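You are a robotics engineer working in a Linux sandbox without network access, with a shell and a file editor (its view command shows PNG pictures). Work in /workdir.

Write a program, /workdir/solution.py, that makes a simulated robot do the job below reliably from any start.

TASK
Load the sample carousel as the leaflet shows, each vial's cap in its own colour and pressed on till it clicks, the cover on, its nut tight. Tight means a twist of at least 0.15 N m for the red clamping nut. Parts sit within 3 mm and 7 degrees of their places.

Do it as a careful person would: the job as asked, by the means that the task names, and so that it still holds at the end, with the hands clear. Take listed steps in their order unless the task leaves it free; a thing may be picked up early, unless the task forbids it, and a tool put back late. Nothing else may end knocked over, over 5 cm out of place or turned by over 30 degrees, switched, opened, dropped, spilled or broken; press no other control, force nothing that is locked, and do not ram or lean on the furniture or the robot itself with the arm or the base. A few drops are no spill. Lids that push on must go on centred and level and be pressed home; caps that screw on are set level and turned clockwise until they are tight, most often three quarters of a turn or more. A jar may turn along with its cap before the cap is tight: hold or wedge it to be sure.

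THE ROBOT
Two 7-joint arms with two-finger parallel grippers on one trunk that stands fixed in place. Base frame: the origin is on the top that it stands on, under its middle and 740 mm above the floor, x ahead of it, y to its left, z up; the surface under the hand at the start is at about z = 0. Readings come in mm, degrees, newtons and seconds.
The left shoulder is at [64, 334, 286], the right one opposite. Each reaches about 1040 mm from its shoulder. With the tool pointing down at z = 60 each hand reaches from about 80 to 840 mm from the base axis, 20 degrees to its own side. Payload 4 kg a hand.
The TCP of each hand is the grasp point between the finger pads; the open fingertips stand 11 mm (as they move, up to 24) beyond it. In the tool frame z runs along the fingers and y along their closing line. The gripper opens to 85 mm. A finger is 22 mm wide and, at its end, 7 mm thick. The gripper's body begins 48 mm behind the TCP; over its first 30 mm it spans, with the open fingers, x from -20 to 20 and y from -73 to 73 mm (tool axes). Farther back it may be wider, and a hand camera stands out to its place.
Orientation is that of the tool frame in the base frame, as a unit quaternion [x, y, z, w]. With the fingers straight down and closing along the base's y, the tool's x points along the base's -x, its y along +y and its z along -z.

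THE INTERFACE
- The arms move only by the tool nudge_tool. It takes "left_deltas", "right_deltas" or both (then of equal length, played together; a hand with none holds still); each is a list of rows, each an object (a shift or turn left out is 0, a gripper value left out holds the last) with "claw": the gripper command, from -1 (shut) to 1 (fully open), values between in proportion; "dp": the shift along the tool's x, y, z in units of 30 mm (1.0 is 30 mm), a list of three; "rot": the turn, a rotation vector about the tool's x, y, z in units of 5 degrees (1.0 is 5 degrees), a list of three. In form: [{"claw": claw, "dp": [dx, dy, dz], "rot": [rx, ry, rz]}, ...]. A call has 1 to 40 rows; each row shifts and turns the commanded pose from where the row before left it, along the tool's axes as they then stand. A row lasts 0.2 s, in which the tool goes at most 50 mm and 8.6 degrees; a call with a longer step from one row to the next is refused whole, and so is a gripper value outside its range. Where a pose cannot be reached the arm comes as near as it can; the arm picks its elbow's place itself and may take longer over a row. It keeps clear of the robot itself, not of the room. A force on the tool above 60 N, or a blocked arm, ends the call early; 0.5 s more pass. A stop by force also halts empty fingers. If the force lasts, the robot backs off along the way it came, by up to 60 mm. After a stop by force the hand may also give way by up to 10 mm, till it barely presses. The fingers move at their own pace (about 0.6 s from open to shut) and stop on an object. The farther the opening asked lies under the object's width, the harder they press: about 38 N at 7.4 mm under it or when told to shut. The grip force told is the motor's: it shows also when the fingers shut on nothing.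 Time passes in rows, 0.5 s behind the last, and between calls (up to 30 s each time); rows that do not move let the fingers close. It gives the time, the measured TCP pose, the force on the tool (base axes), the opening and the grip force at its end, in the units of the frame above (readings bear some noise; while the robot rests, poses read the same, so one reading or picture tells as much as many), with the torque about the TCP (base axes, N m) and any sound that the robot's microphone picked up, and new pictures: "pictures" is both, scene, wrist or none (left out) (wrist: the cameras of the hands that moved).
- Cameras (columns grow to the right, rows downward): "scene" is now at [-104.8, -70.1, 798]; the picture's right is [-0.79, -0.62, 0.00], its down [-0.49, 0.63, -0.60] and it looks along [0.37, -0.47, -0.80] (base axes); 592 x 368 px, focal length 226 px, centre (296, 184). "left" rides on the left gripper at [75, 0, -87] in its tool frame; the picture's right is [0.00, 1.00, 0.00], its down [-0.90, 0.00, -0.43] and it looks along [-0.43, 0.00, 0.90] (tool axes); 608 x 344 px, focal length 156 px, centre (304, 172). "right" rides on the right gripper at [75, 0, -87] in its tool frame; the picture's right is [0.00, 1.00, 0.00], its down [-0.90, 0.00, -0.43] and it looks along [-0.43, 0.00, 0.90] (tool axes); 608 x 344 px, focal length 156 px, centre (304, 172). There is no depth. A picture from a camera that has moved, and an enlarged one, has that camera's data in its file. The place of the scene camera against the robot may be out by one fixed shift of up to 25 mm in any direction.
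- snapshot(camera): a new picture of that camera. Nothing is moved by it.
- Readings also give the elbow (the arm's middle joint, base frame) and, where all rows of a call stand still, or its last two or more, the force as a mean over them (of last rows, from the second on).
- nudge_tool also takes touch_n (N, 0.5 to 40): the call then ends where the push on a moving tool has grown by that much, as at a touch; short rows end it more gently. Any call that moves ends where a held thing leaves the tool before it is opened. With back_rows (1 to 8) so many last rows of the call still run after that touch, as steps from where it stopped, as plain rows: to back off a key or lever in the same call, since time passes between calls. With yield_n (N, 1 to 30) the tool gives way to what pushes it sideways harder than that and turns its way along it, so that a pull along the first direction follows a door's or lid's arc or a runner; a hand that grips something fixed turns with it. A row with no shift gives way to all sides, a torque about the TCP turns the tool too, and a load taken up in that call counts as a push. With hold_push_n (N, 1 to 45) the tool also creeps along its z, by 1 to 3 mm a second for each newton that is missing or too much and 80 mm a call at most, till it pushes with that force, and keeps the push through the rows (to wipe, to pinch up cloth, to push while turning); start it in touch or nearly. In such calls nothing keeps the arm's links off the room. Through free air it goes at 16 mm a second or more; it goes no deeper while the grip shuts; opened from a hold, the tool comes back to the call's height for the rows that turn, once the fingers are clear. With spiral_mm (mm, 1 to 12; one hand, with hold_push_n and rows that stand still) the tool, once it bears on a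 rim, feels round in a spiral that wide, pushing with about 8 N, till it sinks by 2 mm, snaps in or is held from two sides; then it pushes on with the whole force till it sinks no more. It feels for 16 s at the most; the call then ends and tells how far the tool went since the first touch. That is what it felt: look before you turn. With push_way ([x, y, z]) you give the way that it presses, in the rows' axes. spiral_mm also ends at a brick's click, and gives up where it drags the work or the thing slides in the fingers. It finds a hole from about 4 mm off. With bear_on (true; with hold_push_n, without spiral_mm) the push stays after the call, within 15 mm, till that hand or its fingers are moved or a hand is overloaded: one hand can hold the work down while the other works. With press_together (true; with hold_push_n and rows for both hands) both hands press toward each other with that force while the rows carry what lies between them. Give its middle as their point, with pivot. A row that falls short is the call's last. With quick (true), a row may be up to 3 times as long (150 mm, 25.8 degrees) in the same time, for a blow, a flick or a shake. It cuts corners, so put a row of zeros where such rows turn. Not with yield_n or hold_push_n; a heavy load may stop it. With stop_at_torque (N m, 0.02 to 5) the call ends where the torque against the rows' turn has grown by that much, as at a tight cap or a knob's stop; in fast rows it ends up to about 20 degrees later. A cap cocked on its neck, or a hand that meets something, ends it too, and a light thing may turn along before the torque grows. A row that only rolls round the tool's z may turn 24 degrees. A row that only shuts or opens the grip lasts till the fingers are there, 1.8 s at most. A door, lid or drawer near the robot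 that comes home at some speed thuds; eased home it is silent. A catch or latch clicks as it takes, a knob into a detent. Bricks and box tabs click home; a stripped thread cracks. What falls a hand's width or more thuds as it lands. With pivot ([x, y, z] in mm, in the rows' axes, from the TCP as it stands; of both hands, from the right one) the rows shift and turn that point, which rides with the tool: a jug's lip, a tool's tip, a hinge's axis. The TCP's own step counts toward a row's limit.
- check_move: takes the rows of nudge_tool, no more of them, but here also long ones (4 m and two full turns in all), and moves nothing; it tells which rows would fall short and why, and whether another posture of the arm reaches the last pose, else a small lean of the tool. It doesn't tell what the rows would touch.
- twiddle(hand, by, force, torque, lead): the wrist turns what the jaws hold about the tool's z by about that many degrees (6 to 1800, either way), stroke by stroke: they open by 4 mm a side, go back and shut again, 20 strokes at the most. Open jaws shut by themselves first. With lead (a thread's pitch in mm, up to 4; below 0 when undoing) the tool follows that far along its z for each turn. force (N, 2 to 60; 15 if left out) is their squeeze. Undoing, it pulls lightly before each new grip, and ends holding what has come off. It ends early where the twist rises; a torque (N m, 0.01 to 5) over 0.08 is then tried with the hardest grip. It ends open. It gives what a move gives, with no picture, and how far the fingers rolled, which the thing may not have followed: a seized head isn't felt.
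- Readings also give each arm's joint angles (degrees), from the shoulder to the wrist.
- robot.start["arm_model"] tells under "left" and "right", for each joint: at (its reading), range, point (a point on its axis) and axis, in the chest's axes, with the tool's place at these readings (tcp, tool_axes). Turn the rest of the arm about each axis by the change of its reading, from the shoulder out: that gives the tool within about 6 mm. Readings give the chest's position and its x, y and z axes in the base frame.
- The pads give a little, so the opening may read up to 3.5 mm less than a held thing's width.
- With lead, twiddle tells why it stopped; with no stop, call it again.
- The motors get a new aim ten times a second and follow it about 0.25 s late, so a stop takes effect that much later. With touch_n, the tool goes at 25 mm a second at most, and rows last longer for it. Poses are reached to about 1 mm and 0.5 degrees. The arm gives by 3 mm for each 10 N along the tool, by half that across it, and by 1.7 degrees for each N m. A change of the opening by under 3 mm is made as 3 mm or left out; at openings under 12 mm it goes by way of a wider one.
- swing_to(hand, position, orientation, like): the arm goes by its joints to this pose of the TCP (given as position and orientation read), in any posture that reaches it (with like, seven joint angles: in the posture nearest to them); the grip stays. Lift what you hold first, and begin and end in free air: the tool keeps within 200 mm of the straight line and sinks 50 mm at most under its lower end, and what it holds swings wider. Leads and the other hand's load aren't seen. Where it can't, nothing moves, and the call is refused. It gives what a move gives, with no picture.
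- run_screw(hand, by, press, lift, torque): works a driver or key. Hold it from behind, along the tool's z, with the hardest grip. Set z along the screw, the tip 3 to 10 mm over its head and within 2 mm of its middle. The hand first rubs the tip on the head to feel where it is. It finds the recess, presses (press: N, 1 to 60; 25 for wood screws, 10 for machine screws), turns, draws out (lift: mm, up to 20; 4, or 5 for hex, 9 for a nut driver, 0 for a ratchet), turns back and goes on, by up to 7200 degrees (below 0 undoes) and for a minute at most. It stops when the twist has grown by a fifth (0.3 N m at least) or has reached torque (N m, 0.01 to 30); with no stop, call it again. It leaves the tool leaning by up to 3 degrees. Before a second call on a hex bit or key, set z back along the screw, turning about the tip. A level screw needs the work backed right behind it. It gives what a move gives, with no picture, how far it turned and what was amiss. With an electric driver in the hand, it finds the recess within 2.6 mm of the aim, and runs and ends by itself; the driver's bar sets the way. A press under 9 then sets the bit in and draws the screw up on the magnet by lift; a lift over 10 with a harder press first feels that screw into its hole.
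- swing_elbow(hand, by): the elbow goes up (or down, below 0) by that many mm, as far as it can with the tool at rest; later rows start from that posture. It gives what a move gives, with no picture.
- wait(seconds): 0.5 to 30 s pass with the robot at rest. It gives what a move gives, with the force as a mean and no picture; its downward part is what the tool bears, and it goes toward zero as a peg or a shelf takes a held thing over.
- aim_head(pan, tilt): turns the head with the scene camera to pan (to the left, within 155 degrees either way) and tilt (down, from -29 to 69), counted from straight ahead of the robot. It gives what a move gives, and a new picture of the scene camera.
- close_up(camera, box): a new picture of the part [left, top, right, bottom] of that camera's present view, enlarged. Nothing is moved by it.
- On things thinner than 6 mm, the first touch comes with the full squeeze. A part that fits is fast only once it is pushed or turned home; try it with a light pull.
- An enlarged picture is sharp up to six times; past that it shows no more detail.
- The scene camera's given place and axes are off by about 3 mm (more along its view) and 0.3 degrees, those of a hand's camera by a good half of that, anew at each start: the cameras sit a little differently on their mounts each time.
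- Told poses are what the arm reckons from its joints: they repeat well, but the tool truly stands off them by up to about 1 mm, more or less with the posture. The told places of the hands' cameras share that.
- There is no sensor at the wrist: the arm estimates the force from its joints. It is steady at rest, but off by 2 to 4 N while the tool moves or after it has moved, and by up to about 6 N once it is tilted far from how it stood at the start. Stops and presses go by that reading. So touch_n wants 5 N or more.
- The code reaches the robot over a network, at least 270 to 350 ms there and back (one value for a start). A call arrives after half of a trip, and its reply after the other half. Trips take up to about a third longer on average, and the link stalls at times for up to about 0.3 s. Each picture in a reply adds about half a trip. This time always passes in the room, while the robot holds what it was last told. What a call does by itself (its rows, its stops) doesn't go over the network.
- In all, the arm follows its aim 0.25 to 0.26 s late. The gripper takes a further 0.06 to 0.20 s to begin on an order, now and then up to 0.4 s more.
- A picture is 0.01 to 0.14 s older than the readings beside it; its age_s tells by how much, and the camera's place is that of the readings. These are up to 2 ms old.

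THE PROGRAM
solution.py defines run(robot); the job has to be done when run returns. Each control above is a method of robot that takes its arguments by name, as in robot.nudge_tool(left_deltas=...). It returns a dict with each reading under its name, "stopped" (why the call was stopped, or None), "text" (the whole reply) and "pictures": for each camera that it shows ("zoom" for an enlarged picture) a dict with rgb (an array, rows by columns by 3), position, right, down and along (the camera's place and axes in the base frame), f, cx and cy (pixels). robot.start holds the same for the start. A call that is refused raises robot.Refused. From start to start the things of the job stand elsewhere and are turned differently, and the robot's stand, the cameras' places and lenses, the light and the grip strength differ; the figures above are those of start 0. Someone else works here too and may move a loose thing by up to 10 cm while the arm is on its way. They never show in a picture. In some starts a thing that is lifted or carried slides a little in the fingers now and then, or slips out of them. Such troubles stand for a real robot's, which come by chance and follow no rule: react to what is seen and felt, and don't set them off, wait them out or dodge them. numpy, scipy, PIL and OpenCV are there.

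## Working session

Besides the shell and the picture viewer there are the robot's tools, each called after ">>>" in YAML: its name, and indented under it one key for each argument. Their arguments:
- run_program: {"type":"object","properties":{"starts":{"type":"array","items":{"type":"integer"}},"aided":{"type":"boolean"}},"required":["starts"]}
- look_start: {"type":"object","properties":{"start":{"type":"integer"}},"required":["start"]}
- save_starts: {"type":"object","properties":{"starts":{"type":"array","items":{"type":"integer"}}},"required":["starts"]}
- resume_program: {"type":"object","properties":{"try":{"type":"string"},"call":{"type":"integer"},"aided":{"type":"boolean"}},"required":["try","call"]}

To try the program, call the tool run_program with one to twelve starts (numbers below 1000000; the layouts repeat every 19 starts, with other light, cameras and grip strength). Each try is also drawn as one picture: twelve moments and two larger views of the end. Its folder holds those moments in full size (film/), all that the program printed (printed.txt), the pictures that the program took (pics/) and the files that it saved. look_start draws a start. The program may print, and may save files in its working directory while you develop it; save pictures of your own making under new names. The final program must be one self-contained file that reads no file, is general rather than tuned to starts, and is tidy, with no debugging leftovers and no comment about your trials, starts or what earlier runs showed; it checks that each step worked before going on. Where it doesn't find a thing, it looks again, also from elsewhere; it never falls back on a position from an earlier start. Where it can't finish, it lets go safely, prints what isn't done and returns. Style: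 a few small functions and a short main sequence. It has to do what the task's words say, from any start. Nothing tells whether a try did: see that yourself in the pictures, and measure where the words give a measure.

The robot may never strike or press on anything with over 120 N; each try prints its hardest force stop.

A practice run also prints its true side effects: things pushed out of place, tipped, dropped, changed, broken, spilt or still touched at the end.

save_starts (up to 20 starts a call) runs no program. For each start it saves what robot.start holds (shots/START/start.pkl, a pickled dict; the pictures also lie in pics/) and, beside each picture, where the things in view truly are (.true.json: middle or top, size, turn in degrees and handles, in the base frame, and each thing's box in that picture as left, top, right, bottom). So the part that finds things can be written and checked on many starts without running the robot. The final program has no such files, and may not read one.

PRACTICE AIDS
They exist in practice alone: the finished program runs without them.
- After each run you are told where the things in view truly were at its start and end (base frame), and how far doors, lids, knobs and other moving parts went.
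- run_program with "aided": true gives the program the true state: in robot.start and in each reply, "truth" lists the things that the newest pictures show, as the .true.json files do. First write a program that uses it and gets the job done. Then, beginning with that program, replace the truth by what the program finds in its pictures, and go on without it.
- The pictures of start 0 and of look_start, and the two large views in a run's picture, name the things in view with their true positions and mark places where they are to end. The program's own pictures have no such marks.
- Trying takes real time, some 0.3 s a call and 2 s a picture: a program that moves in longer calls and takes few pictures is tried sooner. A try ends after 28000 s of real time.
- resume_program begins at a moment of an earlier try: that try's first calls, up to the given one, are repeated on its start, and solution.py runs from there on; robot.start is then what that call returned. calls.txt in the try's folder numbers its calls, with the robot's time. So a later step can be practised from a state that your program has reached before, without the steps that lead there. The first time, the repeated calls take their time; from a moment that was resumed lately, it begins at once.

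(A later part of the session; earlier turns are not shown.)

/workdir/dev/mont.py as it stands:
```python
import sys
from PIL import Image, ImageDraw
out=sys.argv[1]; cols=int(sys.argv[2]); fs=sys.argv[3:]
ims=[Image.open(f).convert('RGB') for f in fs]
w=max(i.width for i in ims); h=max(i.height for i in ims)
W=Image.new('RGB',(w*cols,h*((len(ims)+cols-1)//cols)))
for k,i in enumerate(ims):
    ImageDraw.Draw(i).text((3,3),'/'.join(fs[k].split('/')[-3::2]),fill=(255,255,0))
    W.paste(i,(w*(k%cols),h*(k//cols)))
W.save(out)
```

```bash
cd /workdir && cat src/f_handle.py src/g_job.py dev/hooks.py dev/build.py
```

```text
# ---------------------------------------------------------------- gripping and setting down

# What it is worth to keep none, one or more of the room's margins.
WORTH = (-np.inf, 0.3, 1.4, 2.3, 2.8, 3.0)


def choose(work, room, options, least=1):
    """Of the (cost, tool pose, hand points, ...) options the one in reach that keeps most room for its cost."""
    rated = []
    for option in sorted(options, key=lambda option: option[0]):
        cost, tool, cloud, *_ = option
        if len(rated) >= 12 and WORTH[-1] - cost < rated[11][0]:
            break
        margin = room.margin(apply(tool, cloud))
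        if margin >= least and within_reach(tool) and within_reach(raised(tool, 70)):
            rated = sorted([*rated, (WORTH[margin] - cost - twist(tool) / 500, option, margin)], key=lambda entry: -entry[0])
    for worth, option, margin in rated[:12]:
        if work.arm.can_reach(raised(option[1], 70), option[1]):
            NOTE("choose", worth, option[0], margin, split(option[1]))  #dev
            return option
    return None


def grasps(part):
    """The ways to grip a part, as (cost, tool pose, hand points, opening)."""
    kind, axis = part.kind, part.pose[:3, 2]
    width, tip = 2 * kind.radius, fingertip(2 * kind.radius)
    clouds = {opening: hand(opening, width) for opening in (width + 10, width + 5.5)}
    middle = pose(part.pose[:3, 3], tipping(axis)) @ pose(UP * np.mean(kind.grip), (0, 0, bearing(axis)))
    line = UP * (np.arange(*kind.grip, 0.5) - np.mean(kind.grip))[:, None]
    for turn, pitch in product(range(0, 360, 15), range(-180, 180, 6)):
        frame = spin(turn) @ pose(turn=(0, pitch, 0)) @ DOWNWARD
        lean, skew = tilt(-(middle @ frame)[:3, 2]), abs((middle @ frame)[2, 1])
        if lean > 46 or skew > 0.5:
            continue
        for past, side in product((6, 4.5, 3, 1.5, 0, -1.5), (0, -5, 5)):
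            grasp = frame @ pose((side, 0, past - tip))
            touching = apply(np.linalg.inv(grasp), line)
            length = 0.5 * ((abs(touching[:, 0]) < 10) & (touching[:, 2] < tip)).sum()
            on_disc = kind is COVER and apply(grasp, [(-11, 0, tip), (11, 0, tip)])[:, 2].min() < -7.5
            if length >= 4 and not on_disc:
                cost = abs(pitch) / 17 + (lean / 45) ** 2 + 2 * skew + abs(side) / 20 + 4 * max(0, 1 - length / 13) ** 1.5
                for opening, cloud in clouds.items():
                    yield cost + (width + 10 - opening) / 5, middle @ grasp, cloud, opening


def pitch_of(held):
    """By how much the held thing's axis is turned from the fingers' own, about their closing line."""
    return np.degrees(np.arctan2(held.pose[0, 2], -held.pose[2, 2]))


def holding(held, place, yaw, slant=0):
    """The tool pose at this yaw that has the held thing resting on the place, at this slant from upright."""
    tool = upright((0, 0, 0), yaw) @ pose(turn=(0, pitch_of(held) - np.copysign(slant, pitch_of(held)), 0))
    thing = held.moved(tool)
    return pose(place - np.array([*thing.middle[:2], thing.lowest])) @ tool


def candidates(work, kind, colour):
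    """The loose things of this kind and colour, the upright and sure ones first."""
    name = Thing(kind, colour, None).name
    return sorted((thing for thing in work.loose if thing.name == name),
                  key=lambda thing: tilt(thing.pose[:3, 2]) / 200 - thing.score)


def plan_pick(work, kind, colour):
    """A thing of this kind and colour, with the tool pose and the opening to grip it."""
    for again in (False, True):
        if again:
            work.loose = [thing for thing in work.loose if thing not in candidates(work, kind, colour)]
            work.search(kind)
        for part in candidates(work, kind, colour):
            if option := choose(work, work.room(without=part), grasps(part)):
                return part, option[1], option[3]
    why = "cannot be gripped where it lies" if candidates(work, kind, colour) else "was not found"
    raise Trouble(f"the {Thing(kind, colour, None).name} {why}")


def pick(work, kind, colour):
    """Takes up a thing of this kind and colour, after a last look that it is still there."""
    arm = work.arm
    part, tool, opening = plan_pick(work, kind, colour)
    arm.grip(opening)
    work.travel(tool)
    work.loose.remove(part)
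    work.doubt = part
    view = work.clear_view(np.vstack([ring(part.middle + z * UP, part.kind.radius + 22) for z in (-15, 15)]))
    seen = fit(part, [view], SHIFTED, 4)
    NOTE("hover", part.name, part.middle, tilt(part.pose[:3, 2]), seen.score, seen.middle - part.middle)  #dev
    SHOW(view, seen)  #dev
    if seen.score < 0.45 or distance(seen.pose, part.pose) > 4:
        raise Trouble(f"the {part.name} is not where it was")
    tool = pose(seen.middle - part.middle) @ tool
    back = UP - tool[2, 1] * tool[:3, 1]
    arm.move(pose(16 * back) @ tool, tool, touch_n=8)
    if distance(arm.pose, tool) > 2.5:
        raise Trouble(f"the fingers met something on their way to the {part.name}")
    arm.grip(0)
    NOTE("gripped", arm.opening, arm.reply["right_finger_force"], arm.pose[:3, 3] - tool[:3, 3])  #dev
    if abs(arm.opening - 2 * kind.radius + 0.5) > 2.5:
        raise Trouble(f"the {part.name} is not rightly between the fingers")
    held = seen.moved(np.linalg.inv(arm.pose))
    squared = pose(held.middle * (1, 0, 1), (0, 180 - pitch_of(held), 0)) @ pose(-UP * kind.height / 2)
    work.held, work.doubt = replace(held, kind=kind, pose=squared), None
    arm.move(raised(arm.aim, 25), step=10)
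    look_in_hand(work)


def look_in_hand(work):
    """Measures how the thing sits between the fingers."""
    arm, held = work.arm, work.held
    if arm.opening < 2 * held.kind.radius - 4:
        raise Trouble(f"the {held.name} has slipped out of the fingers")
    view = work.view(apply(arm.pose, held.points[::7] + (held.points[::7] - held.middle) / 2))
    view.told = np.linalg.inv(arm.pose) @ view.told
    seen = fit(held, [view], GRIPPED, 3)
    if seen.score < 0.6:
        seen = max(seen, fit(held, [view], (10, 0.1, 6, 0.1, 30, 0.1), 8), key=lambda thing: thing.score)
    NOTE("in hand", held.name, seen.score, seen.middle, seen.middle - held.middle, pitch_of(seen), "free", fit(held, [view], (10, 1, 10, 0.1, 30, 0.1), 3).middle - held.middle)  #dev
    SHOW(view, seen)  #dev
    if seen.score < 0.4:
        raise Trouble(f"the {held.name} is not seen in the hand")
    work.held = seen


def release(work):
    """Opens the fingers, takes them up, and returns the thing as it was left."""
    arm, thing = work.arm, work.held.moved(work.arm.pose)
    arm.grip(2 * thing.kind.radius + 7)
    work.held = None
    arm.rise(30)
    return thing


def set_down(work):
    """Puts the held thing on a free spot: upright if the wrist can lean that far, else a quarter turn nearer to it."""
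    held, room = work.held, work.room()
    slant = 0 if abs(pitch_of(held)) < 62 else 90 if abs(pitch_of(held)) < 150 else 180
    free = ndimage.distance_transform_edt(room.maps[::4, ::4, 0] == 0) * 4
    spots = AREA[::6, ::6][(free > 40 + held.kind.radius * (5 if held.kind is COVER else 1))[::6, ::6]]
    spots = [spot for spot in spots if 300 < np.linalg.norm((spot - SHOULDER)[:2]) < 620]
    cloud, options = hand(2 * held.kind.radius + 7, 2 * held.kind.radius), []
    for spot in sorted(spots, key=lambda spot: np.linalg.norm(spot - work.arm.pose[:3, 3]))[:60]:
        for yaw in range(0, 360, 20):
            tool = holding(held, spot, yaw, slant)
            lying = held.moved(tool)
            after = pose(lying.middle + 12 * UP, 44 * np.cross(UP, lying.pose[:3, 2])) @ pose(-lying.middle) @ tool
            if slant != 90 or within_reach(after) and room.margin(apply(after, cloud)) == 5:
                options.append((np.linalg.norm(spot - work.arm.pose[:3, 3]) / 300, tool, cloud))
    option = choose(work, room, options)
    if not option:
        raise Trouble(f"there is no free spot for the {held.name}")
    work.travel(option[1])
    work.arm.move(raised(option[1], -8), touch_n=5)
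    NOTE("set down", slant, work.arm.reply["stopped"], work.arm.pose[:3, 3] - option[1][:3, 3])  #dev
    work.loose.append(settled(release(work)))


def fetch(work, kind, colour, most_pitch):
    """Gets a thing into the hand, about upright in it, setting it down and gripping anew as often as that takes."""
    for _ in range(5):
        pick(work, kind, colour)
        if abs(pitch_of(work.held)) <= most_pitch:
            return
        set_down(work)
    raise Trouble(f"the {Thing(kind, colour, None).name} would not stand upright")


def recover(work):
    """After a step that failed: gets the hand clear and empty, and looks again where something may have changed."""
    arm = work.arm
    arm.aim = arm.pose
    if work.held and arm.opening < 2 * work.held.kind.radius - 4:
        work.doubt, work.held = work.held.moved(arm.pose), None
    if work.held:
        set_down(work)
    else:
        arm.grip(max(arm.opening + 6, 30) if arm.reply["right_finger_force"] > 5 else arm.opening)
        arm.rise(30)
    doubt, work.doubt = work.doubt, None
    if doubt and doubt.colour in COLOURS:
        work.examine(doubt.middle * (1, 1, 0))


# ---------------------------------------------------------------- the steps of the job

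def bring_over(work, seat):
    """Brings the held thing over its seat, a point in the carousel's frame, and returns the hand's yaw."""
    cloud = hand(2 * work.held.kind.radius + 7, 2 * work.held.kind.radius)
    for _ in range(3):
        place, middle = apply(work.carousel.pose, seat), work.carousel.pose[:3, 3]
        tools = {yaw: holding(work.held, place, yaw) for yaw in range(0, 360, 6)}
        options = [(np.linalg.norm((apply(tool, CAMERA[:3, 3]) - middle)[:2]) / 100, tool, cloud, yaw)
                   for yaw, tool in tools.items()]
        option = choose(work, work.room(), options)
        if not option:
            raise Trouble(f"there is no room to put the {work.held.name} in its place")
        work.travel(option[1])
        if work.track_carousel():
            return option[3]
        work.search(CAROUSEL)
    raise Trouble("the carousel was not found again")


def lower_onto(work, seat, entry, measure):
    """Lowers the held thing onto its seat, which it enters at a height of entry; measure tells where the seat is."""
    arm = work.arm
    yaw = bring_over(work, seat)
    for _ in range(3):
        arm.move(raised(holding(work.held, apply(work.carousel.pose, seat), yaw), entry + 9 - seat[2]), step=20)
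        look_in_hand(work)
        tool = holding(work.held, measure(), yaw)
        arm.settle(raised(tool, entry + 5 - seat[2]))
        arm.aim = arm.pose
        arm.move(raised(arm.aim, tool[2, 3] - arm.aim[2, 3] - 6), step=3, touch_n=6)
        short = arm.pose[2, 3] - tool[2, 3]
        NOTE("lower", arm.reply["stopped"], arm.pose[:3, 3] - tool[:3, 3], arm.reply["right_force"], arm.reply.get("heard"))  #dev
        if arm.opening < 2 * work.held.kind.radius - 4:
            raise Trouble(f"the {work.held.name} has slipped out of the fingers")
        if short < max(4, (entry - seat[2]) / 2):
            return
        arm.rise(8)
    raise Trouble(f"the {work.held.name} does not go into its place")


def tracked(work, seat):
    """Where a point of the carousel is, by a new look."""
    if not work.track_carousel():
        raise Trouble("the carousel is not where it was")
    return apply(work.carousel.pose, seat)


def seen_in_place(work, kind, colour, seat, slack):
    """The thing as a new look shows it at its seat."""
    expected = Thing(kind, colour, pose(apply(work.carousel.pose, seat)))
    view = work.clear_view(np.vstack([ring(expected.middle + z * UP, kind.radius + 15) for z in (-20, 20)]))
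    seen = fit(expected, [view], slack, 3)
    NOTE("in place", seen.name, seen.score, seen.pose[:3, 3] - expected.pose[:3, 3], tilt(seen.pose[:3, 2]))  #dev
    SHOW(view, seen)  #dev
    return seen


def load_vial(work, number):
    seat, colour = CAROUSEL.holes[number] + CAROUSEL.floor * UP, COLOURS[number]
    fetch(work, VIAL, colour, 20)
    lower_onto(work, seat, CAROUSEL.top, lambda: tracked(work, seat))
    work.doubt = release(work)
    if seen_in_place(work, SUNK_VIAL, colour, seat, SEATED).score < 0.4:
        raise Trouble(f"the {colour} vial does not stand in its hole")
    work.loaded.append(Thing(VIAL, colour, pose(seat)))
    work.doubt = None


def cap_vial(work, number):
    arm, colour = work.arm, COLOURS[number]
    floor = CAROUSEL.holes[number] + CAROUSEL.floor * UP
    seat = floor + 37.5 * UP

    def mouth():
        vial = seen_in_place(work, SUNK_VIAL, colour, floor, (0.7, 0.7, 0.01, 0.01, 0.01, 0.01))
        return vial.pose[:3, 3] + 45 * UP if vial.score > 0.4 else tracked(work, floor + 45 * UP)

    fetch(work, CAP, colour, 13)
    lower_onto(work, floor + 45 * UP, 56, mouth)
    arm.play([{}] * 10, hold_push_n=26, push_way=(-arm.pose[2, :3]).tolist())
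    NOTE("press", arm.reply["stopped"], arm.reply.get("heard"), work.held.moved(arm.pose).lowest, arm.reply["right_force"])  #dev
    clicked = "snap" in str(arm.reply.get("heard"))
    arm.rise(0)
    work.doubt = release(work)
    cap = seen_in_place(work, CAP, colour, seat, (1, 1, 3, 3, 3, 3))
    if not clicked:
        arm.grip(0)
        top = upright(cap.pose[:3, 3] * (1, 1, 0) + (seat[2] + CAP.height + fingertip(0)) * UP, split(arm.aim)[6])
        arm.move(raised(top, 14))
        arm.move(top, step=3, touch_n=6)
        arm.play([{}] * 10, hold_push_n=38)
        NOTE("press again", arm.reply["stopped"], arm.reply.get("heard"), arm.pose[:3, 3] - top[:3, 3], arm.reply["right_force"])  #dev
        arm.rise(40)
        cap = seen_in_place(work, CAP, colour, seat, (1, 1, 3, 3, 3, 3))
    work.loaded.append(Thing(CAP, colour, pose(seat)))
    work.doubt = None


def fit_cover(work):
    seat = 52 * UP
    for cover in candidates(work, COVER, None):
        work.inspect(cover)
    fetch(work, COVER, None, 45)
    lower_onto(work, seat, CAROUSEL.tip, lambda: tracked(work, seat))
    work.doubt = release(work)
    if seen_in_place(work, COVER, None, seat, SEATED).score < 0.4:
        raise Trouble("the cover does not sit on the post")
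    work.loaded.append(Thing(COVER, None, pose(seat)))
    work.doubt = None


def start_nut(work):
    seat = 97 * UP
    fetch(work, NUT, "red", 45)
    lower_onto(work, seat, CAROUSEL.tip, lambda: tracked(work, seat))
    work.doubt = release(work)
    if seen_in_place(work, NUT, "red", seat, (1, 1, 3, 3, 3, 3)).score < 0.4:
        raise Trouble("the nut does not sit on the pin")
    work.doubt = None


def attempt(step, work, *arguments):
    """Does a step, with new tries from a clear and empty hand where it fails."""
    for left in range(4, -1, -1):
        try:
            return step(work, *arguments)
        except Trouble as trouble:
            print(f"{trouble}" + ("; trying again" if left else ""))
            NOTE("TROUBLE", trouble)  #dev
            recover(work)
    raise Trouble("too many tries")


def run(robot):
    robot.nudge_tool(left_deltas=[{"dp": [0, 1, -0.3]}] * 5)
    work = Workplace(robot)
    START(work)  #dev
    try:
        attempt(Workplace.explore, work)
        for number in range(len(COLOURS)):
            attempt(load_vial, work, number)
        for number in range(len(COLOURS)):
            attempt(cap_vial, work, number)
        attempt(fit_cover, work)
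        attempt(start_nut, work)
    except Trouble as trouble:
        print("Not finished:", trouble)


import time as _time, pickle as _pickle
np.set_printoptions(suppress=True, precision=2, linewidth=250)
_S = {'n': 0}
def _f(x):
    if isinstance(x, (float, np.floating)): return f'{x:.2f}'
    if isinstance(x, np.ndarray): return '(' + ' '.join(f'{v:.1f}' for v in x.ravel()) + ')'
    if isinstance(x, (list, tuple)): return '[' + ' '.join(map(_f, x)) + ']'
    return str(x)
def NOTE(*a):
    w = _S.get('work'); print(f"{w.arm.reply['time_s']:.0f}s c{_S.get('calls', 0)}" if w else '', *map(_f, a), file=open('log.txt', 'a'))
def START(work):
    _S['work'] = work; arm = work.arm; robot = arm.robot
    class Proxy:
        def __getattr__(self, name):
            def call(**k):
                _S['calls'] = _S.get('calls', 1) + 1; r = getattr(robot, name)(**k)
                if name == 'nudge_tool':
                    j = r['right_joint angles']; odd = [k for k in r if 'reach' in k]
                    if abs(j[2]) > 60 or j[1] < 0 or odd or r.get('heard'): NOTE('   arm', np.array(j), odd, r.get('heard'), r['stopped'])
                if 'truth' in r: _S['truth'] = r['truth']
                if name == 'close_up': _S['rgb'] = r['pictures']['zoom']['rgb']
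                if name == 'snapshot': _S['rgb'] = r['pictures'][k['camera']]['rgb']
                return r
            return call
    arm.robot = Proxy()
def KEEP(work, view):
    view.rgb = _S['rgb']
def SHOW(view, thing):
    im = view.rgb.copy(); im[np.isnan(view.shades[..., 0])] //= 2
    for l in thing.kind.outline(apply(np.linalg.inv(thing.pose), view.pose[:3, 3])):
        for u, w in view.pixels(apply(thing.pose, l)):
            if abs(u) < 1e4 and abs(w) < 1e4: cv2.circle(im, (int(u + .5), int(w + .5)), 1, (255, 0, 255), -1)
    cv2.putText(im, f"c{_S['calls']} {thing.name} {thing.score:.2f}", (4, 16), 0, .55, (255, 255, 0), 1)
    cv2.imwrite(f"fit{_S['calls']:04d}.jpg", im[..., ::-1])
    _pickle.dump(dict(rgb=view.rgb, f=view.f, centre=view.centre, told=view.told, offset=view.camera.offset, bench=view.camera.bench, mask=np.packbits(np.isnan(view.shades[..., 0])), kind=thing.kind.name, band=getattr(thing.kind, 'band', None), colour=thing.colour, pose=thing.pose), open(f"fit{_S['calls']:04d}.pkl", 'wb')) if _S.get('keep') else 0
import sys,glob
s=''.join(open(f).read() for f in sorted(glob.glob('/workdir/src/*.py')))
if 'final' in sys.argv: s=''.join(l for l in s.splitlines(True) if not l.rstrip().endswith('#dev'))
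else: s+=open('/workdir/dev/hooks.py').read()+''.join(open(f).read() for f in sys.argv[1:])
compile(s,'s','exec'); open('/workdir/solution.py','w').write(s); print(s.count('\n'),'lines')
```

>>> run_program:
  starts: [0,7,18]
  aided: false

```text
start 0: the program ran to its end; ended at 824 s after 484 calls; force stops 0; side effects: none; picture: runs/021_start0/film.png
truly, at the start (base frame, mm): sample carousel middle [504.0, -626.0, 50.0], turned 150.0 degrees; white vial middle [377.0, -419.0, 30.0], turned -45.0 degrees; blue vial middle [351.0, -285.0, 24.0], turned 137.0 degrees; blue vial middle [408.0, -450.0, 30.0], turned -45.0 degrees; orange vial middle [346.0, -388.0, 30.0], turned -45.0 degrees; green vial middle [472.0, -449.0, 30.0], turned -45.0 degrees; orange vial middle [249.0, -393.0, 24.0], turned 33.0 degrees; orange vial middle [441.0, -418.0, 30.0], turned -45.0 degrees; carousel cover middle [700.0, -765.0, 23.0], turned 123.0 degrees; white snap cap middle [374.0, -484.0, 12.0], turned 135.0 degrees; blue snap cap middle [259.0, -481.0, 6.0], turned -140.0 degrees; blue snap cap middle [327.0, -346.0, 6.0], turned -160.0 degrees; orange snap cap middle [312.0, -540.0, 6.0], turned 5.0 degrees; green snap cap middle [372.0, -553.0, 12.0], turned 90.0 degrees; orange snap cap middle [300.0, -443.0, 12.0], turned -23.0 degrees; orange snap cap middle [405.0, -515.0, 12.0], turned 135.0 degrees
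truly, at the end (base frame, mm): sample carousel middle [504.0, -626.0, 50.0], turned 150.0 degrees; white vial middle [527.0, -586.0, 31.0], turned -141.0 degrees; blue vial middle [487.0, -581.0, 31.0], turned 92.0 degrees; blue vial middle [456.0, -606.0, 30.0], turned -36.0 degrees; orange vial middle [515.0, -681.0, 31.0], turned -68.0 degrees; green vial middle [476.0, -677.0, 31.0], turned 64.0 degrees; orange vial middle [451.0, -646.0, 31.0], turned 94.0 degrees; orange vial middle [546.0, -657.0, 31.0], turned 145.0 degrees; carousel cover middle [501.0, -631.0, 69.0], turned 118.0 degrees; white snap cap middle [527.0, -586.0, 51.0], turned 10.0 degrees; blue snap cap middle [487.0, -581.0, 51.0], turned 96.0 degrees; blue snap cap middle [457.0, -607.0, 55.0], turned -138.0 degrees; orange snap cap middle [451.0, -646.0, 51.0], turned -42.0 degrees; green snap cap middle [476.0, -677.0, 51.0], turned -118.0 degrees; orange snap cap middle [515.0, -681.0, 51.0], turned 44.0 degrees; orange snap cap middle [546.0, -657.0, 51.0], turned -82.0 degrees

start 7: the program ran to its end; ended at 538 s after 326 calls; force stops 0; side effects: as cap4 is still touched; picture: runs/021_start7/film.png
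truly, at the start (base frame, mm): sample carousel middle [531.0, -600.0, 50.0], turned -47.0 degrees; white vial middle [377.0, -419.0, 30.0], turned -45.0 degrees; blue vial middle [378.0, -356.0, 30.0], turned -45.0 degrees; blue vial middle [408.0, -450.0, 30.0], turned -45.0 degrees; orange vial middle [354.0, -319.0, 24.0], turned 104.0 degrees; green vial middle [472.0, -449.0, 30.0], turned -45.0 degrees; orange vial middle [275.0, -371.0, 24.0], turned 81.0 degrees; orange vial middle [441.0, -418.0, 30.0], turned -45.0 degrees; carousel cover middle [679.0, -739.0, 23.0], turned 146.0 degrees; white snap cap middle [374.0, -484.0, 12.0], turned 135.0 degrees; blue snap cap middle [374.0, -596.0, 6.0], turned -106.0 degrees; blue snap cap middle [343.0, -453.0, 12.0], turned 135.0 degrees; orange snap cap middle [343.0, -515.0, 12.0], turned 135.0 degrees; green snap cap middle [253.0, -443.0, 10.0], turned 1.0 degrees; orange snap cap middle [312.0, -422.0, 12.0], turned 135.0 degrees; orange snap cap middle [405.0, -515.0, 12.0], turned 135.0 degrees
truly, at the end (base frame, mm): sample carousel middle [531.0, -601.0, 50.0], turned -47.0 degrees; white vial middle [497.0, -632.0, 31.0], turned 4.0 degrees; blue vial middle [533.0, -648.0, 31.0], turned 95.0 degrees; blue vial middle [571.0, -635.0, 31.0], turned 132.0 degrees; orange vial middle [500.0, -558.0, 31.0], turned 86.0 degrees; green vial middle [573.0, -561.0, 31.0], turned -139.0 degrees; orange vial middle [538.0, -545.0, 31.0], turned 37.0 degrees; orange vial middle [587.0, -599.0, 31.0], turned 179.0 degrees; carousel cover middle [679.0, -739.0, 23.0], turned 146.0 degrees; white snap cap middle [497.0, -632.0, 51.0], turned 142.0 degrees; blue snap cap middle [533.0, -648.0, 51.0],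 turned 66.0 degrees; blue snap cap middle [571.0, -635.0, 51.0], turned -1.0 degrees; orange snap cap middle [587.0, -599.0, 51.0], turned -46.0 degrees; green snap cap middle [253.0, -444.0, 35.0], turned 0.0 degrees; orange snap cap middle [312.0, -422.0, 12.0], turned 135.0 degrees; orange snap cap middle [405.0, -516.0, 12.0], turned 135.0 degrees
there is no free spot for the green cap; trying again
Not finished: there is no free spot for the green cap

start 18: the program ran to its end; ended at 677 s after 400 calls; force stops 0; side effects: as cap3 is still touched; picture: runs/021_start18/film.png
truly, at the start (base frame, mm): sample carousel middle [471.0, -695.0, 50.0], turned -40.0 degrees; white vial middle [377.0, -490.0, 30.0], turned -45.0 degrees; blue vial middle [378.0, -426.0, 30.0], turned -45.0 degrees; blue vial middle [346.0, -364.0, 24.0], turned 164.0 degrees; orange vial middle [330.0, -541.0, 30.0], turned -9.0 degrees; green vial middle [472.0, -520.0, 30.0], turned -45.0 degrees; orange vial middle [409.0, -457.0, 30.0], turned -45.0 degrees; orange vial middle [441.0, -489.0, 30.0], turned -45.0 degrees; carousel cover middle [630.0, -826.0, 23.0], turned 115.0 degrees; white snap cap middle [280.0, -428.0, 6.0], turned 93.0 degrees; blue snap cap middle [281.0, -524.0, 12.0], turned 135.0 degrees; blue snap cap middle [247.0, -481.0, 6.0], turned -162.0 degrees; orange snap cap middle [303.0, -586.0, 10.0], turned 113.0 degrees; green snap cap middle [423.0, -419.0, 6.0], turned 43.0 degrees; orange snap cap middle [312.0, -493.0, 12.0], turned 135.0 degrees; orange snap cap middle [405.0, -586.0, 12.0], turned 135.0 degrees
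truly, at the end (base frame, mm): sample carousel middle [471.0, -695.0, 50.0], turned -40.0 degrees; white vial middle [442.0, -731.0, 31.0], turned -7.0 degrees; blue vial middle [480.0, -742.0, 31.0], turned -72.0 degrees; blue vial middle [515.0, -724.0, 31.0], turned -29.0 degrees; orange vial middle [436.0, -657.0, 31.0], turned 8.0 degrees; green vial middle [509.0, -651.0, 31.0], turned -118.0 degrees; orange vial middle [471.0, -639.0, 31.0], turned -80.0 degrees; orange vial middle [527.0, -687.0, 31.0], turned -169.0 degrees; carousel cover middle [630.0, -826.0, 23.0], turned 115.0 degrees; white snap cap middle [442.0, -731.0, 51.0], turned 158.0 degrees; blue snap cap middle [515.0, -724.0, 51.0], turned 9.0 degrees; blue snap cap middle [480.0, -742.0, 51.0], turned -39.0 degrees; orange snap cap middle [303.0, -586.0, 36.0], turned 113.0 degrees; green snap cap middle [509.0, -651.0, 51.0], turned 52.0 degrees; orange snap cap middle [527.0, -687.0, 51.0], turned -72.0 degrees; orange snap cap middle [471.0, -639.0, 51.0], turned 24.0 degrees
there is no free spot for the orange cap; trying again
Not finished: there is no free spot for the orange cap
```

```bash
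cd /workdir && cat runs/021_start0/log.txt | cut -c1-260 | grep -v "^.* choose" | head -150
```

```text
52s c28    arm (-65.5 57.1 -66.4 71.3 50.8 81.5 105.5) [] None None
56s c30    arm (-96.3 39.7 -90.7 126.1 45.5 63.6 101.0) [] None None
71s c35 examine (378.8 -380.6 0.0) [[orange cap (299.9 -442.0 12.0) 0.00 0.96] [blue cap (327.0 -345.1 6.0) 0.00 0.89] [white vial (377.4 -418.4 29.4) 0.69 0.81] [orange vial (440.4 -417.2 29.4) 0.09 0.72] [orange vial (346.1 -387.0 29.4) 0.18 0.71] [blue vial
86s c41 examine (446.7 -448.5 0.0) [[orange cap (405.0 -514.9 12.0) 0.00 0.95] [white cap (374.2 -483.6 12.0) 0.00 0.77] [white vial (377.9 -418.0 29.4) 0.09 0.74] [green vial (471.9 -448.5 29.4) 0.09 0.73] [orange vial (440.9 -417.4 29.4) 0.14 0.68] [blue via
100s c47 examine (378.8 -516.4 -0.0) [[orange cap (311.7 -538.5 6.0) 0.00 0.99] [green cap (371.7 -552.2 12.0) 0.00 0.97] [orange cap (405.2 -514.7 12.0) 0.00 0.95] [white cap (374.2 -483.5 12.0) 0.00 0.78] [white vial (377.9 -418.8 29.4) 0.07 0.73] [blue vial
108s c52    arm (-43.7 52.2 -90.0 113.3 54.6 76.2 94.7) [] None None
116s c53 examine (310.9 -448.5 0.0) [[orange cap (311.6 -538.4 6.0) 0.00 0.98] [orange cap (299.9 -441.7 12.0) 0.00 0.95] [blue cap (258.4 -479.5 6.0) 0.00 0.91] [orange vial (248.6 -391.8 23.5) 0.00 0.72] [white vial (377.9 -418.9 29.5) 0.07 0.71] [orange via
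137s c59 examine (310.0 -540.0 0.0) [[orange cap (311.7 -538.5 6.0) 0.00 0.99] [green cap (371.8 -552.2 12.0) 0.00 0.97] [blue cap (258.9 -479.6 6.0) 0.00 0.95] [orange cap (300.4 -441.7 12.0) 0.00 0.95] [white cap (374.0 -483.7 12.0) 0.00 0.76]]
152s c64    arm (-8.2 33.4 -77.8 121.1 39.5 58.2 109.0) [] None None
157s c65 examine (323.0 -339.0 0.0) [[blue cap (326.9 -345.5 6.0) 0.00 0.95] [orange vial (248.2 -392.0 23.5) 0.00 0.77] [blue vial (351.2 -284.6 23.5) 0.00 0.75] [orange vial (346.0 -387.3 29.4) 0.24 0.74] [white vial (377.5 -418.4 29.4) 0.29 0.71]]
157s c67    arm (-8.3 33.5 -77.8 121.0 39.4 58.2 109.0) [] None None
173s c69 hover white vial (377.4 -418.4 29.4) 0.69 0.62 (1.6 -1.0 -0.0)
177s c71 gripped 21.60 37.80 (-0.2 -0.5 0.9)
178s c73 in hand white vial 0.69 (-1.5 0.0 27.4) (-1.6 0.0 0.1) 1.38 free (-1.3 0.3 -0.4)
184s c77 track 1.00 (0.3 -0.1) 0.01
187s c79 in hand white vial 0.75 (-1.1 0.0 27.6) (0.4 0.0 0.1) 1.02 free (0.1 0.2 0.7)
187s c80 track 0.98 (-0.2 -0.2) -0.02
194s c84 lower stopped in row 10 (right hand): the force on the tool changed by as much as was asked; the commanded pose now lies on the row's line, as far along as the tool got (-0.7 -0.0 -0.8) [0.60 0.10 0.50] None
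197s c87 in place white vial 0.86 (-0.3 -0.1 -0.0) 0.21
206s c92 hover blue vial (351.2 -284.6 23.5) 0.00 0.73 (0.2 -0.4 -0.0)
211s c94 gripped 22.00 37.70 (0.7 0.1 0.4)
212s c96 in hand blue vial 0.79 (-0.1 0.0 27.6) (0.5 0.0 0.7) 1.55 free (-1.1 0.1 3.9)
219s c100 track 0.99 (0.4 0.1) 0.01
221s c102 in hand blue vial 0.78 (-0.4 0.0 27.6) (-0.3 0.0 -0.0) 1.17 free (-0.6 0.1 0.6)
221s c103 track 0.97 (-0.2 -0.5) 0.03
228s c107 lower stopped in row 10 (right hand): the force on the tool changed by as much as was asked; the commanded pose now lies on the row's line, as far along as the tool got (-0.6 -0.0 -0.8) [-0.30 1.20 0.70] None
231s c110 in place blue vial 0.71 (0.5 -0.4 -0.0) 0.53
238s c115 hover blue vial (408.3 -449.3 29.4) 0.53 0.53 (1.3 -0.6 0.0)
242s c117 gripped 22.00 38.20 (0.1 -0.3 0.2)
244s c119 in hand blue vial 0.79 (-1.2 0.0 27.4) (-1.2 0.0 0.6) 1.58 free (-2.7 0.2 3.5)
249s c123 track 0.99 (0.2 0.3) 0.01
251s c125 in hand blue vial 0.80 (-1.3 0.0 27.6) (-0.1 0.0 0.3) 1.34 free (-0.7 0.3 1.5)
251s c126 track 0.96 (-0.2 -0.5) -0.04
258s c130 lower stopped in row 10 (right hand): the force on the tool changed by as much as was asked; the commanded pose now lies on the row's line, as far along as the tool got (-0.1 0.3 -1.1) [0.20 -0.60 0.90] None
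261s c133 in place blue vial 0.78 (0.6 0.2 -0.0) 0.47
270s c138 hover orange vial (248.2 -392.0 23.5) 0.00 0.67 (0.9 -0.2 -0.0)
274s c140 gripped 22.00 37.50 (0.5 0.3 0.8)
276s c142 in hand orange vial 0.73 (1.7 0.0 27.3) (0.3 0.0 0.1) -9.29 free (-0.5 0.2 1.7)
282s c146 track 0.99 (0.1 0.8) -0.01
285s c148 in hand orange vial 0.72 (1.3 0.0 27.6) (-0.4 0.0 0.3) -9.69 free (-1.2 0.2 1.9)
285s c149 track 0.91 (0.0 -0.5) 0.11
292s c153 lower stopped in row 10 (right hand): the force on the tool changed by as much as was asked; the commanded pose now lies on the row's line, as far along as the tool got (-0.0 -0.1 -0.8) [-0.90 0.10 0.30] None
295s c156 in place orange vial 0.62 (0.2 0.4 -0.0) 0.47
302s c161 hover green vial (471.9 -448.5 29.4) 0.09 0.84 (1.5 -0.6 0.0)
306s c163 gripped 22.00 37.90 (-0.9 -0.1 -0.6)
308s c165 in hand green vial 0.80 (-0.3 0.0 26.6) (-1.1 0.0 0.7) 1.88 free (-2.8 0.1 3.9)
314s c169 track 0.97 (0.1 0.7) -0.12
316s c171 in hand green vial 0.82 (-0.7 0.0 26.8) (-0.4 0.0 0.3) 1.50 free (-1.3 0.1 2.1)
316s c172 track 0.93 (-0.1 -0.2) -0.08
324s c176 lower stopped in row 9 (right hand): the force on the tool changed by as much as was asked; the commanded pose now lies on the row's line, as far along as the tool got (-0.3 -0.7 -0.8) [0.70 -0.50 1.30] None
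326s c179 in place green vial 0.88 (0.1 0.4 -0.0) 0.52
335s c184 hover orange vial (346.0 -387.3 29.4) 0.24 0.79 (1.7 -1.2 0.0)
339s c186 gripped 21.60 37.80 (0.5 0.6 -0.1)
340s c188 in hand orange vial 0.69 (-1.3 0.0 27.0) (-1.1 0.0 0.6) 1.78 free (-2.6 0.2 3.5)
347s c192 track 1.00 (0.8 0.1) 0.25
349s c194 in hand orange vial 0.72 (-0.2 0.0 27.3) (1.1 0.0 0.3) 2.37 free (-0.5 0.3 3.5)
349s c195 track 1.00 (-0.6 -0.3) 0.08
356s c199 lower stopped in row 9 (right hand): the force on the tool changed by as much as was asked; the commanded pose now lies on the row's line, as far along as the tool got (0.4 -0.0 2.6) [0.30 -1.40 0.60] None
359s c202 in place orange vial 0.83 (0.2 -0.5 -0.0) 0.28
367s c207 hover orange vial (440.4 -417.2 29.4) 0.09 0.56 (2.1 -0.6 0.0)
372s c209 gripped 21.60 38.60 (-0.1 0.0 -0.1)
373s c211 in hand orange vial 0.73 (-1.1 0.0 26.9) (-1.2 0.0 0.5) 1.93 free (-3.0 0.0 3.9)
381s c215 track 0.97 (0.1 0.6) -0.08
383s c217 in hand orange vial 0.77 (-0.8 0.0 27.0) (0.3 0.0 0.1) 1.70 free (1.1 0.0 -1.4)
383s c218 track 0.99 (-0.1 -0.2) -0.20
391s c222 lower stopped in row 10 (right hand): the force on the tool changed by as much as was asked; the commanded pose now lies on the row's line, as far along as the tool got (-0.1 -0.8 -1.0) [-0.30 0.80 0.90] None
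394s c225 in place orange vial 0.81 (-0.4 -0.3 -0.0) 0.40
407s c230 hover white cap (374.2 -483.5 12.0) 0.00 0.96 (0.9 -0.6 0.0)
412s c232 gripped 25.20 38.10 (-0.2 0.6 -0.6)
414s c234 in hand white cap 0.81 (5.2 0.0 20.6) (0.1 0.0 -0.2) -1.31 free (0.2 0.2 -0.4)
421s c238 track 0.98 (-0.0 -0.1) 0.24
423s c240 in hand white cap 0.87 (4.9 0.0 18.7) (-0.4 -0.0 -1.9) -0.36 free (0.3 -0.1 -3.2)
423s c241 in place white vial 0.93 (-0.4 -0.4 -0.0) 0.00
429s c245 lower None (0.0 0.4 -5.8) [0.10 0.00 -0.20] None
429s c246    arm (-16.6 46.1 20.5 86.8 -19.5 50.7 -70.2) [] snap None
432s c246 press None snap 40.81 [-5.40 2.10 22.30]
437s c250 in place white cap 0.84 (0.0 -1.0 1.1) 0.32
450s c255 hover blue cap (258.9 -479.6 6.0) 0.00 0.83 (0.2 -1.0 0.0)
455s c257 gripped 24.80 37.40 (-0.1 -0.2 0.3)
457s c259 in hand blue cap 0.98 (4.6 0.0 21.6) (-0.5 0.0 -0.2) -0.23 free (-0.5 0.3 -0.3)
463s c263 track 1.00 (-0.0 -0.3) -0.11
465s c265 in hand blue cap 0.95 (4.6 0.0 21.5) (-0.0 -0.0 -0.1) -0.25 free (-0.0 -0.1 -0.1)
465s c266 in place blue vial 0.54 (0.2 -0.3 -0.0) 0.00
472s c270 lower None (0.1 -0.4 -5.4) [0.70 0.00 -0.60] None
472s c271    arm (-24.4 41.2 9.1 95.0 -8.2 44.3 -34.8) [] snap None
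474s c271 press None snap 39.88 [-5.80 1.30 22.00]
479s c275 in place blue cap 0.94 (0.0 0.4 -0.4) 0.46
491s c280 hover blue cap (326.9 -345.5 6.0) 0.00 0.94 (0.7 -0.5 0.0)
497s c282 gripped 25.20 37.90 (-0.1 -0.5 0.1)
498s c284 in hand blue cap 0.97 (5.3 -0.0 21.9) (0.6 -0.0 0.3) -0.63 free (0.6 -0.3 0.4)
504s c288 track 0.99 (-0.0 -0.1) -0.05
506s c290 in hand blue cap 1.00 (4.8 -0.0 21.8) (-0.5 0.0 -0.1) -0.74 free (-0.5 0.2 -0.1)
506s c291 in place blue vial 0.72 (0.5 -0.2 -0.0) 0.00
513s c295 lower stopped in row 5 (right hand): the force on the tool changed by as much as was asked; the commanded pose now lies on the row's line, as far along as the tool got (0.8 -0.5 -1.1) [0.40 -0.20 -1.00] None
516s c296 press None None 45.21 [-2.90 3.20 24.80]
520s c300 in place blue cap 0.80 (0.5 0.0 3.5) 10.84
528s c304 press again None None (1.2 -0.4 5.7) [-9.80 5.80 38.20]
529s c306 in place blue cap 0.81 (2.0 -0.8 2.2) 5.07
538s c311 hover orange cap (311.7 -538.5 6.0) 0.00 0.98 (1.0 -0.4 0.0)
544s c313 gripped 24.80 37.60 (0.8 0.9 -0.3)
545s c315 in hand orange cap 0.93 (-1.6 -0.0 21.6) (-0.5 -0.0 0.4) -0.76 free (-0.6 -0.1 0.6)
550s c319 track 0.97 (0.3 0.1) 0.03
552s c321 in hand orange cap 0.88 (-2.1 -0.0 21.7) (-0.5 0.0 0.1) -1.06 free (-0.6 0.1 0.1)
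552s c322 in place orange vial 0.64 (0.4 -0.0 -0.0) 0.00
559s c326 lower None (0.3 -0.2 -6.1) [1.10 -0.70 -0.40] None
559s c327    arm (-42.0 42.9 -6.0 91.1 6.6 47.2 33.2) [] snap None
562s c327 press None snap 41.55 [-4.50 2.50 24.80]
566s c331 in place orange cap 0.97 (0.4 -0.3 -0.4) 1.42
576s c336 hover green cap (371.8 -552.2 12.0) 0.00 0.95 (0.6 -0.7 -0.0)
581s c338 gripped 24.80 37.60 (0.2 0.7 -0.5)
583s c340 in hand green cap 0.94 (0.7 0.0 21.5) (-0.1 0.0 0.5) -0.31 free (-0.2 0.0 0.8)
591s c344 track 0.97 (0.2 0.3) 0.03
593s c346 in hand green cap 0.81 (0.8 0.0 21.4) (0.1 0.0 -0.1) -0.36 free (0.1 0.1 -0.1)
593s c347 in place green vial 0.77 (0.1 0.3 -0.0) 0.00
599s c351 lower None (-0.2 0.2 -6.2) [0.30 -0.80 -0.20] None
599s c352    arm (-48.7 47.0 -16.2 84.0 16.1 51.1 75.1) [] snap None
602s c352 press None snap 41.94 [-5.30 3.00 24.60]
607s c356 in place green cap 0.84 (0.2 -0.2 -0.2) 0.50
616s c361 hover orange cap (299.9 -442.0 12.0) 0.00 0.90 (1.1 -0.5 0.0)
621s c363 gripped 24.80 37.40 (-1.1 -0.6 -0.2)
623s c365 in hand orange cap 0.92 (1.0 0.0 21.6) (-0.2 0.0 0.3) -0.59 free (-0.3 0.3 0.4)
629s c369 track 0.96 (-0.3 0.2) -0.06
631s c371 in hand orange cap 0.91 (-0.2 0.1 20.8) (-1.3 0.1 -0.8) -0.46 free (-1.1 0.8 -1.1)
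631s c372 in place orange vial 0.87 (0.1 0.2 -0.0) 0.00
638s c376 lower stopped in row 6 (right hand): the force on the tool changed by as much as was asked; the commanded pose now lies on the row's line, as far along as the tool got (-0.1 -0.4 1.0) [0.90 0.80 0.20] None
638s c377    arm (-51.3 52.3 -27.1 76.2 26.6 56.9 114.3) [] snap None
640s c377 press None snap 42.76 [-5.50 1.10 24.80]
645s c381 in place orange cap 0.98 (0.2 -0.1 -0.0) 1.01
654s c386 hover orange cap (405.2 -514.7 12.0) 0.00 0.89 (0.8 -0.2 0.0)
659s c388 gripped 24.80 38.20 (-1.0 -0.7 -0.0)
660s c390 in hand orange cap 0.90 (0.9 0.0 21.9) (-0.2 0.0 0.4) -1.11 free (-0.3 0.3 0.5)
670s c394 track 0.94 (0.4 -0.2) 0.06
672s c396 in hand orange cap 0.75 (1.0 0.0 22.3) (0.1 0.0 0.5) -1.36 free (-0.0 0.2 0.7)
672s c397 in place orange vial 0.80 (-0.8 -0.2 -0.0) 0.00
678s c401 lower None (-0.1 -0.6 -6.7) [0.00 -0.20 -0.80] None
678s c402    arm (-15.5 53.7 37.7 75.9 -36.2 60.3 -127.3) [] snap None
681s c402 press None snap 42.35 [-3.20 3.30 26.60]
686s c406 in place orange cap 0.92 (-0.6 0.2 -0.9) 1.31
698s c413 inspect cover (700.9 -764.3 6.0) 0.00 0.94
705s c417 hover cover (700.9 -764.3 23.0) 0.00 0.99 (0.1 -0.6 0.0)
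710s c419 gripped 33.60 38.00 (0.6 0.5 -0.1)
711s c421 in hand cover 0.88 (-3.3 -0.0 28.4) (-1.4 -0.0 1.3) 11.37 free (-1.5 -0.3 1.6)
717s c425 track 0.90 (0.2 -0.4) 0.13
718s c427 in hand cover 0.88 (-3.3 -0.0 28.5) (0.0 -0.0 0.1) 11.36 free (0.0 -0.2 0.1)
718s c428 track 0.90 (-0.1 -0.0) -0.03
728s c432 lower stopped in row 20 (right hand): the force on the tool changed by as much as was asked; the commanded pose now lies on the row's line, as far along as the tool got (0.2 0.1 -1.7) [-0.50 0.10 0.20] None
730s c435 in place cover 0.89 (0.9 -0.5 0.2) 0.30
784s c462 inspect nut (754.3 -867.7 6.0) 0.00 0.95
799s c466 hover nut (754.3 -867.7 14.0) 0.00 0.92 (-0.4 -0.4 0.0)
804s c468 gripped 31.60 37.80 (0.1 0.6 -0.7)
```

View /workdir/runs/021_start0/film.png

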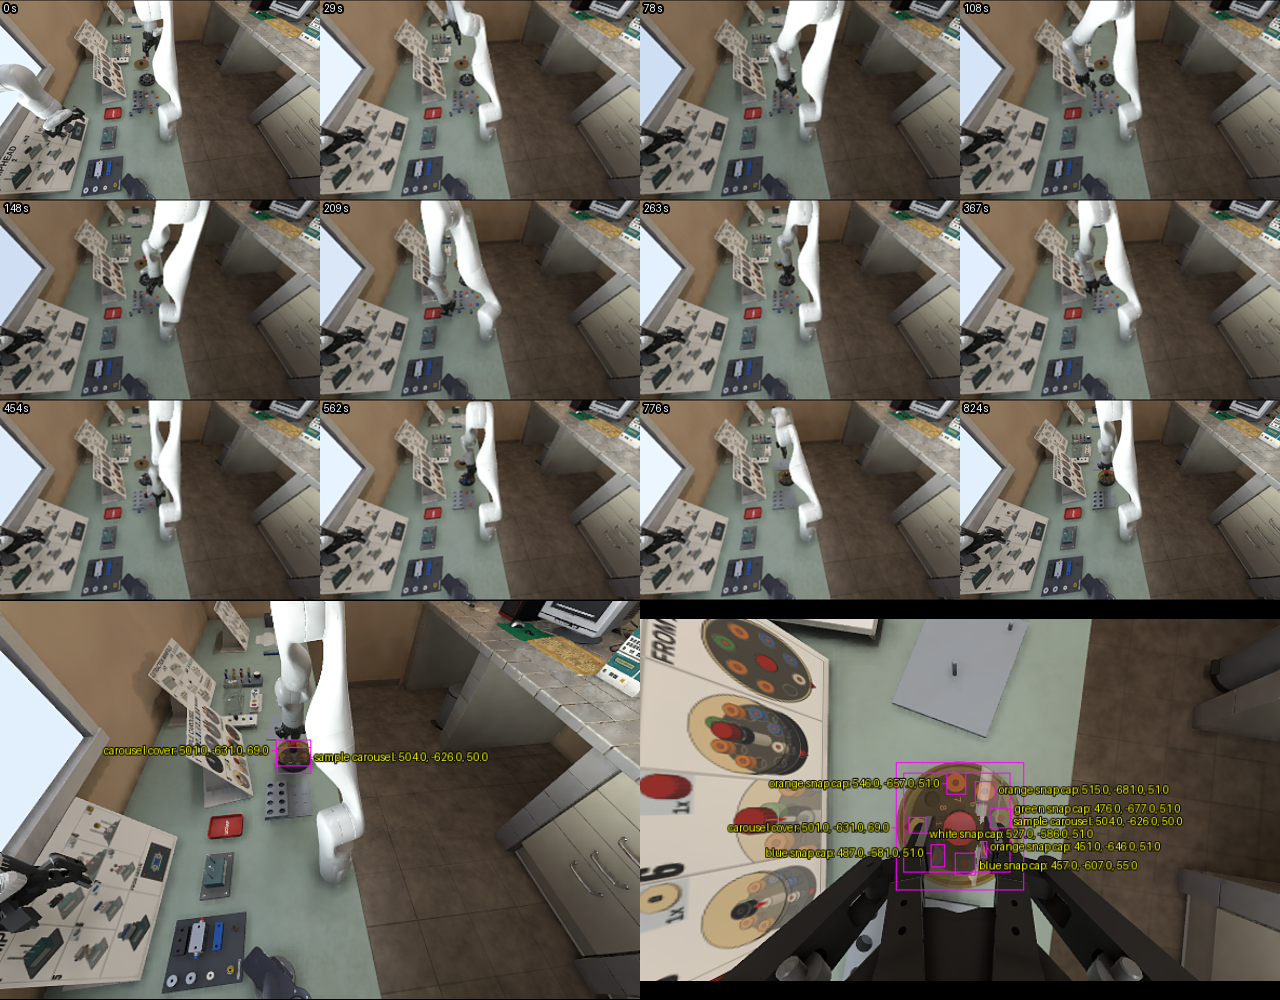

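```bash
cd /workdir && tail -12 runs/021_start0/log.txt | cut -c1-200; cd runs/021_start0; ls fit*.jpg | tr '\n' ' '; python ../../dev/mont.py /workdir/pics/m.png 3 fit0284.jpg fit0290.jpg fit0291.jpg fit0300.jpg fit0306.jpg fit0275.jpg fit0240.jpg fit0241.jpg fit0250.jpg
```

```text
730s c435 in place cover 0.89 (0.9 -0.5 0.2) 0.30
784s c462 inspect nut (754.3 -867.7 6.0) 0.00 0.95
784s c463 choose 0.28 2.70 5 (870.7 -37.5 -251.6 -15.0 -26.0 0.0 150.0)
799s c466 hover nut (754.3 -867.7 14.0) 0.00 0.92 (-0.4 -0.4 0.0)
804s c468 gripped 31.60 37.80 (0.1 0.6 -0.7)
806s c470 in hand nut 0.88 (-2.9 0.0 18.4) (1.5 0.0 -1.8) 29.16 free (1.1 0.0 -2.3)
806s c471 choose 2.83 0.17 5 (527.1 -33.7 -163.5 -17.1 -23.6 0.0 144.0)
812s c474 track 0.90 (0.4 -1.1) -0.94
814s c476 in hand nut 0.87 (-2.4 0.0 17.6) (0.5 0.0 -0.8) 28.45 free (0.8 0.2 -1.2)
814s c477 track 0.89 (-0.1 -0.0) 0.01
820s c481 lower stopped in row 5 (right hand): the force on the tool changed by as much as was asked; the commanded pose now lies on the row's line, as far along as the tool got (-0.0 0.0 -0.7) [0.30 
823s c484 in place nut 0.96 (-0.1 0.3 0.9) 0.79
fit0069.jpg fit0073.jpg fit0077.jpg fit0079.jpg fit0080.jpg fit0087.jpg fit0092.jpg fit0096.jpg fit0100.jpg fit0102.jpg fit0103.jpg fit0110.jpg fit0115.jpg fit0119.jpg fit0123.jpg fit0125.jpg fit0126.jpg fit0133.jpg fit0138.jpg fit0142.jpg fit0146.jpg fit0148.jpg fit0149.jpg fit0156.jpg fit0161.jpg fit0165.jpg fit0169.jpg fit0171.jpg fit0172.jpg fit0179.jpg fit0184.jpg fit0188.jpg fit0192.jpg fit0194.jpg fit0195.jpg fit0202.jpg fit0207.jpg fit0211.jpg fit0215.jpg fit0217.jpg fit0218.jpg fit0225.jpg fit0230.jpg fit0234.jpg fit0238.jpg fit0240.jpg fit0241.jpg fit0250.jpg fit0255.jpg fit0259.jpg fit0263.jpg fit0265.jpg fit0266.jpg fit0275.jpg fit0280.jpg fit0284.jpg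 fit0288.jpg fit0290.jpg fit0291.jpg fit0300.jpg fit0306.jpg fit0311.jpg fit0315.jpg fit0319.jpg fit0321.jpg fit0322.jpg fit0331.jpg fit0336.jpg fit0340.jpg fit0344.jpg fit0346.jpg fit0347.jpg fit0356.jpg fit0361.jpg fit0365.jpg fit0369.jpg fit0371.jpg fit0372.jpg fit0381.jpg fit0386.jpg fit0390.jpg fit0394.jpg fit0396.jpg fit0397.jpg fit0406.jpg fit0417.jpg fit0421.jpg fit0425.jpg fit0427.jpg fit0428.jpg fit0435.jpg fit0466.jpg fit0470.jpg fit0474.jpg fit0476.jpg fit0477.jpg fit0484.jpg 
```

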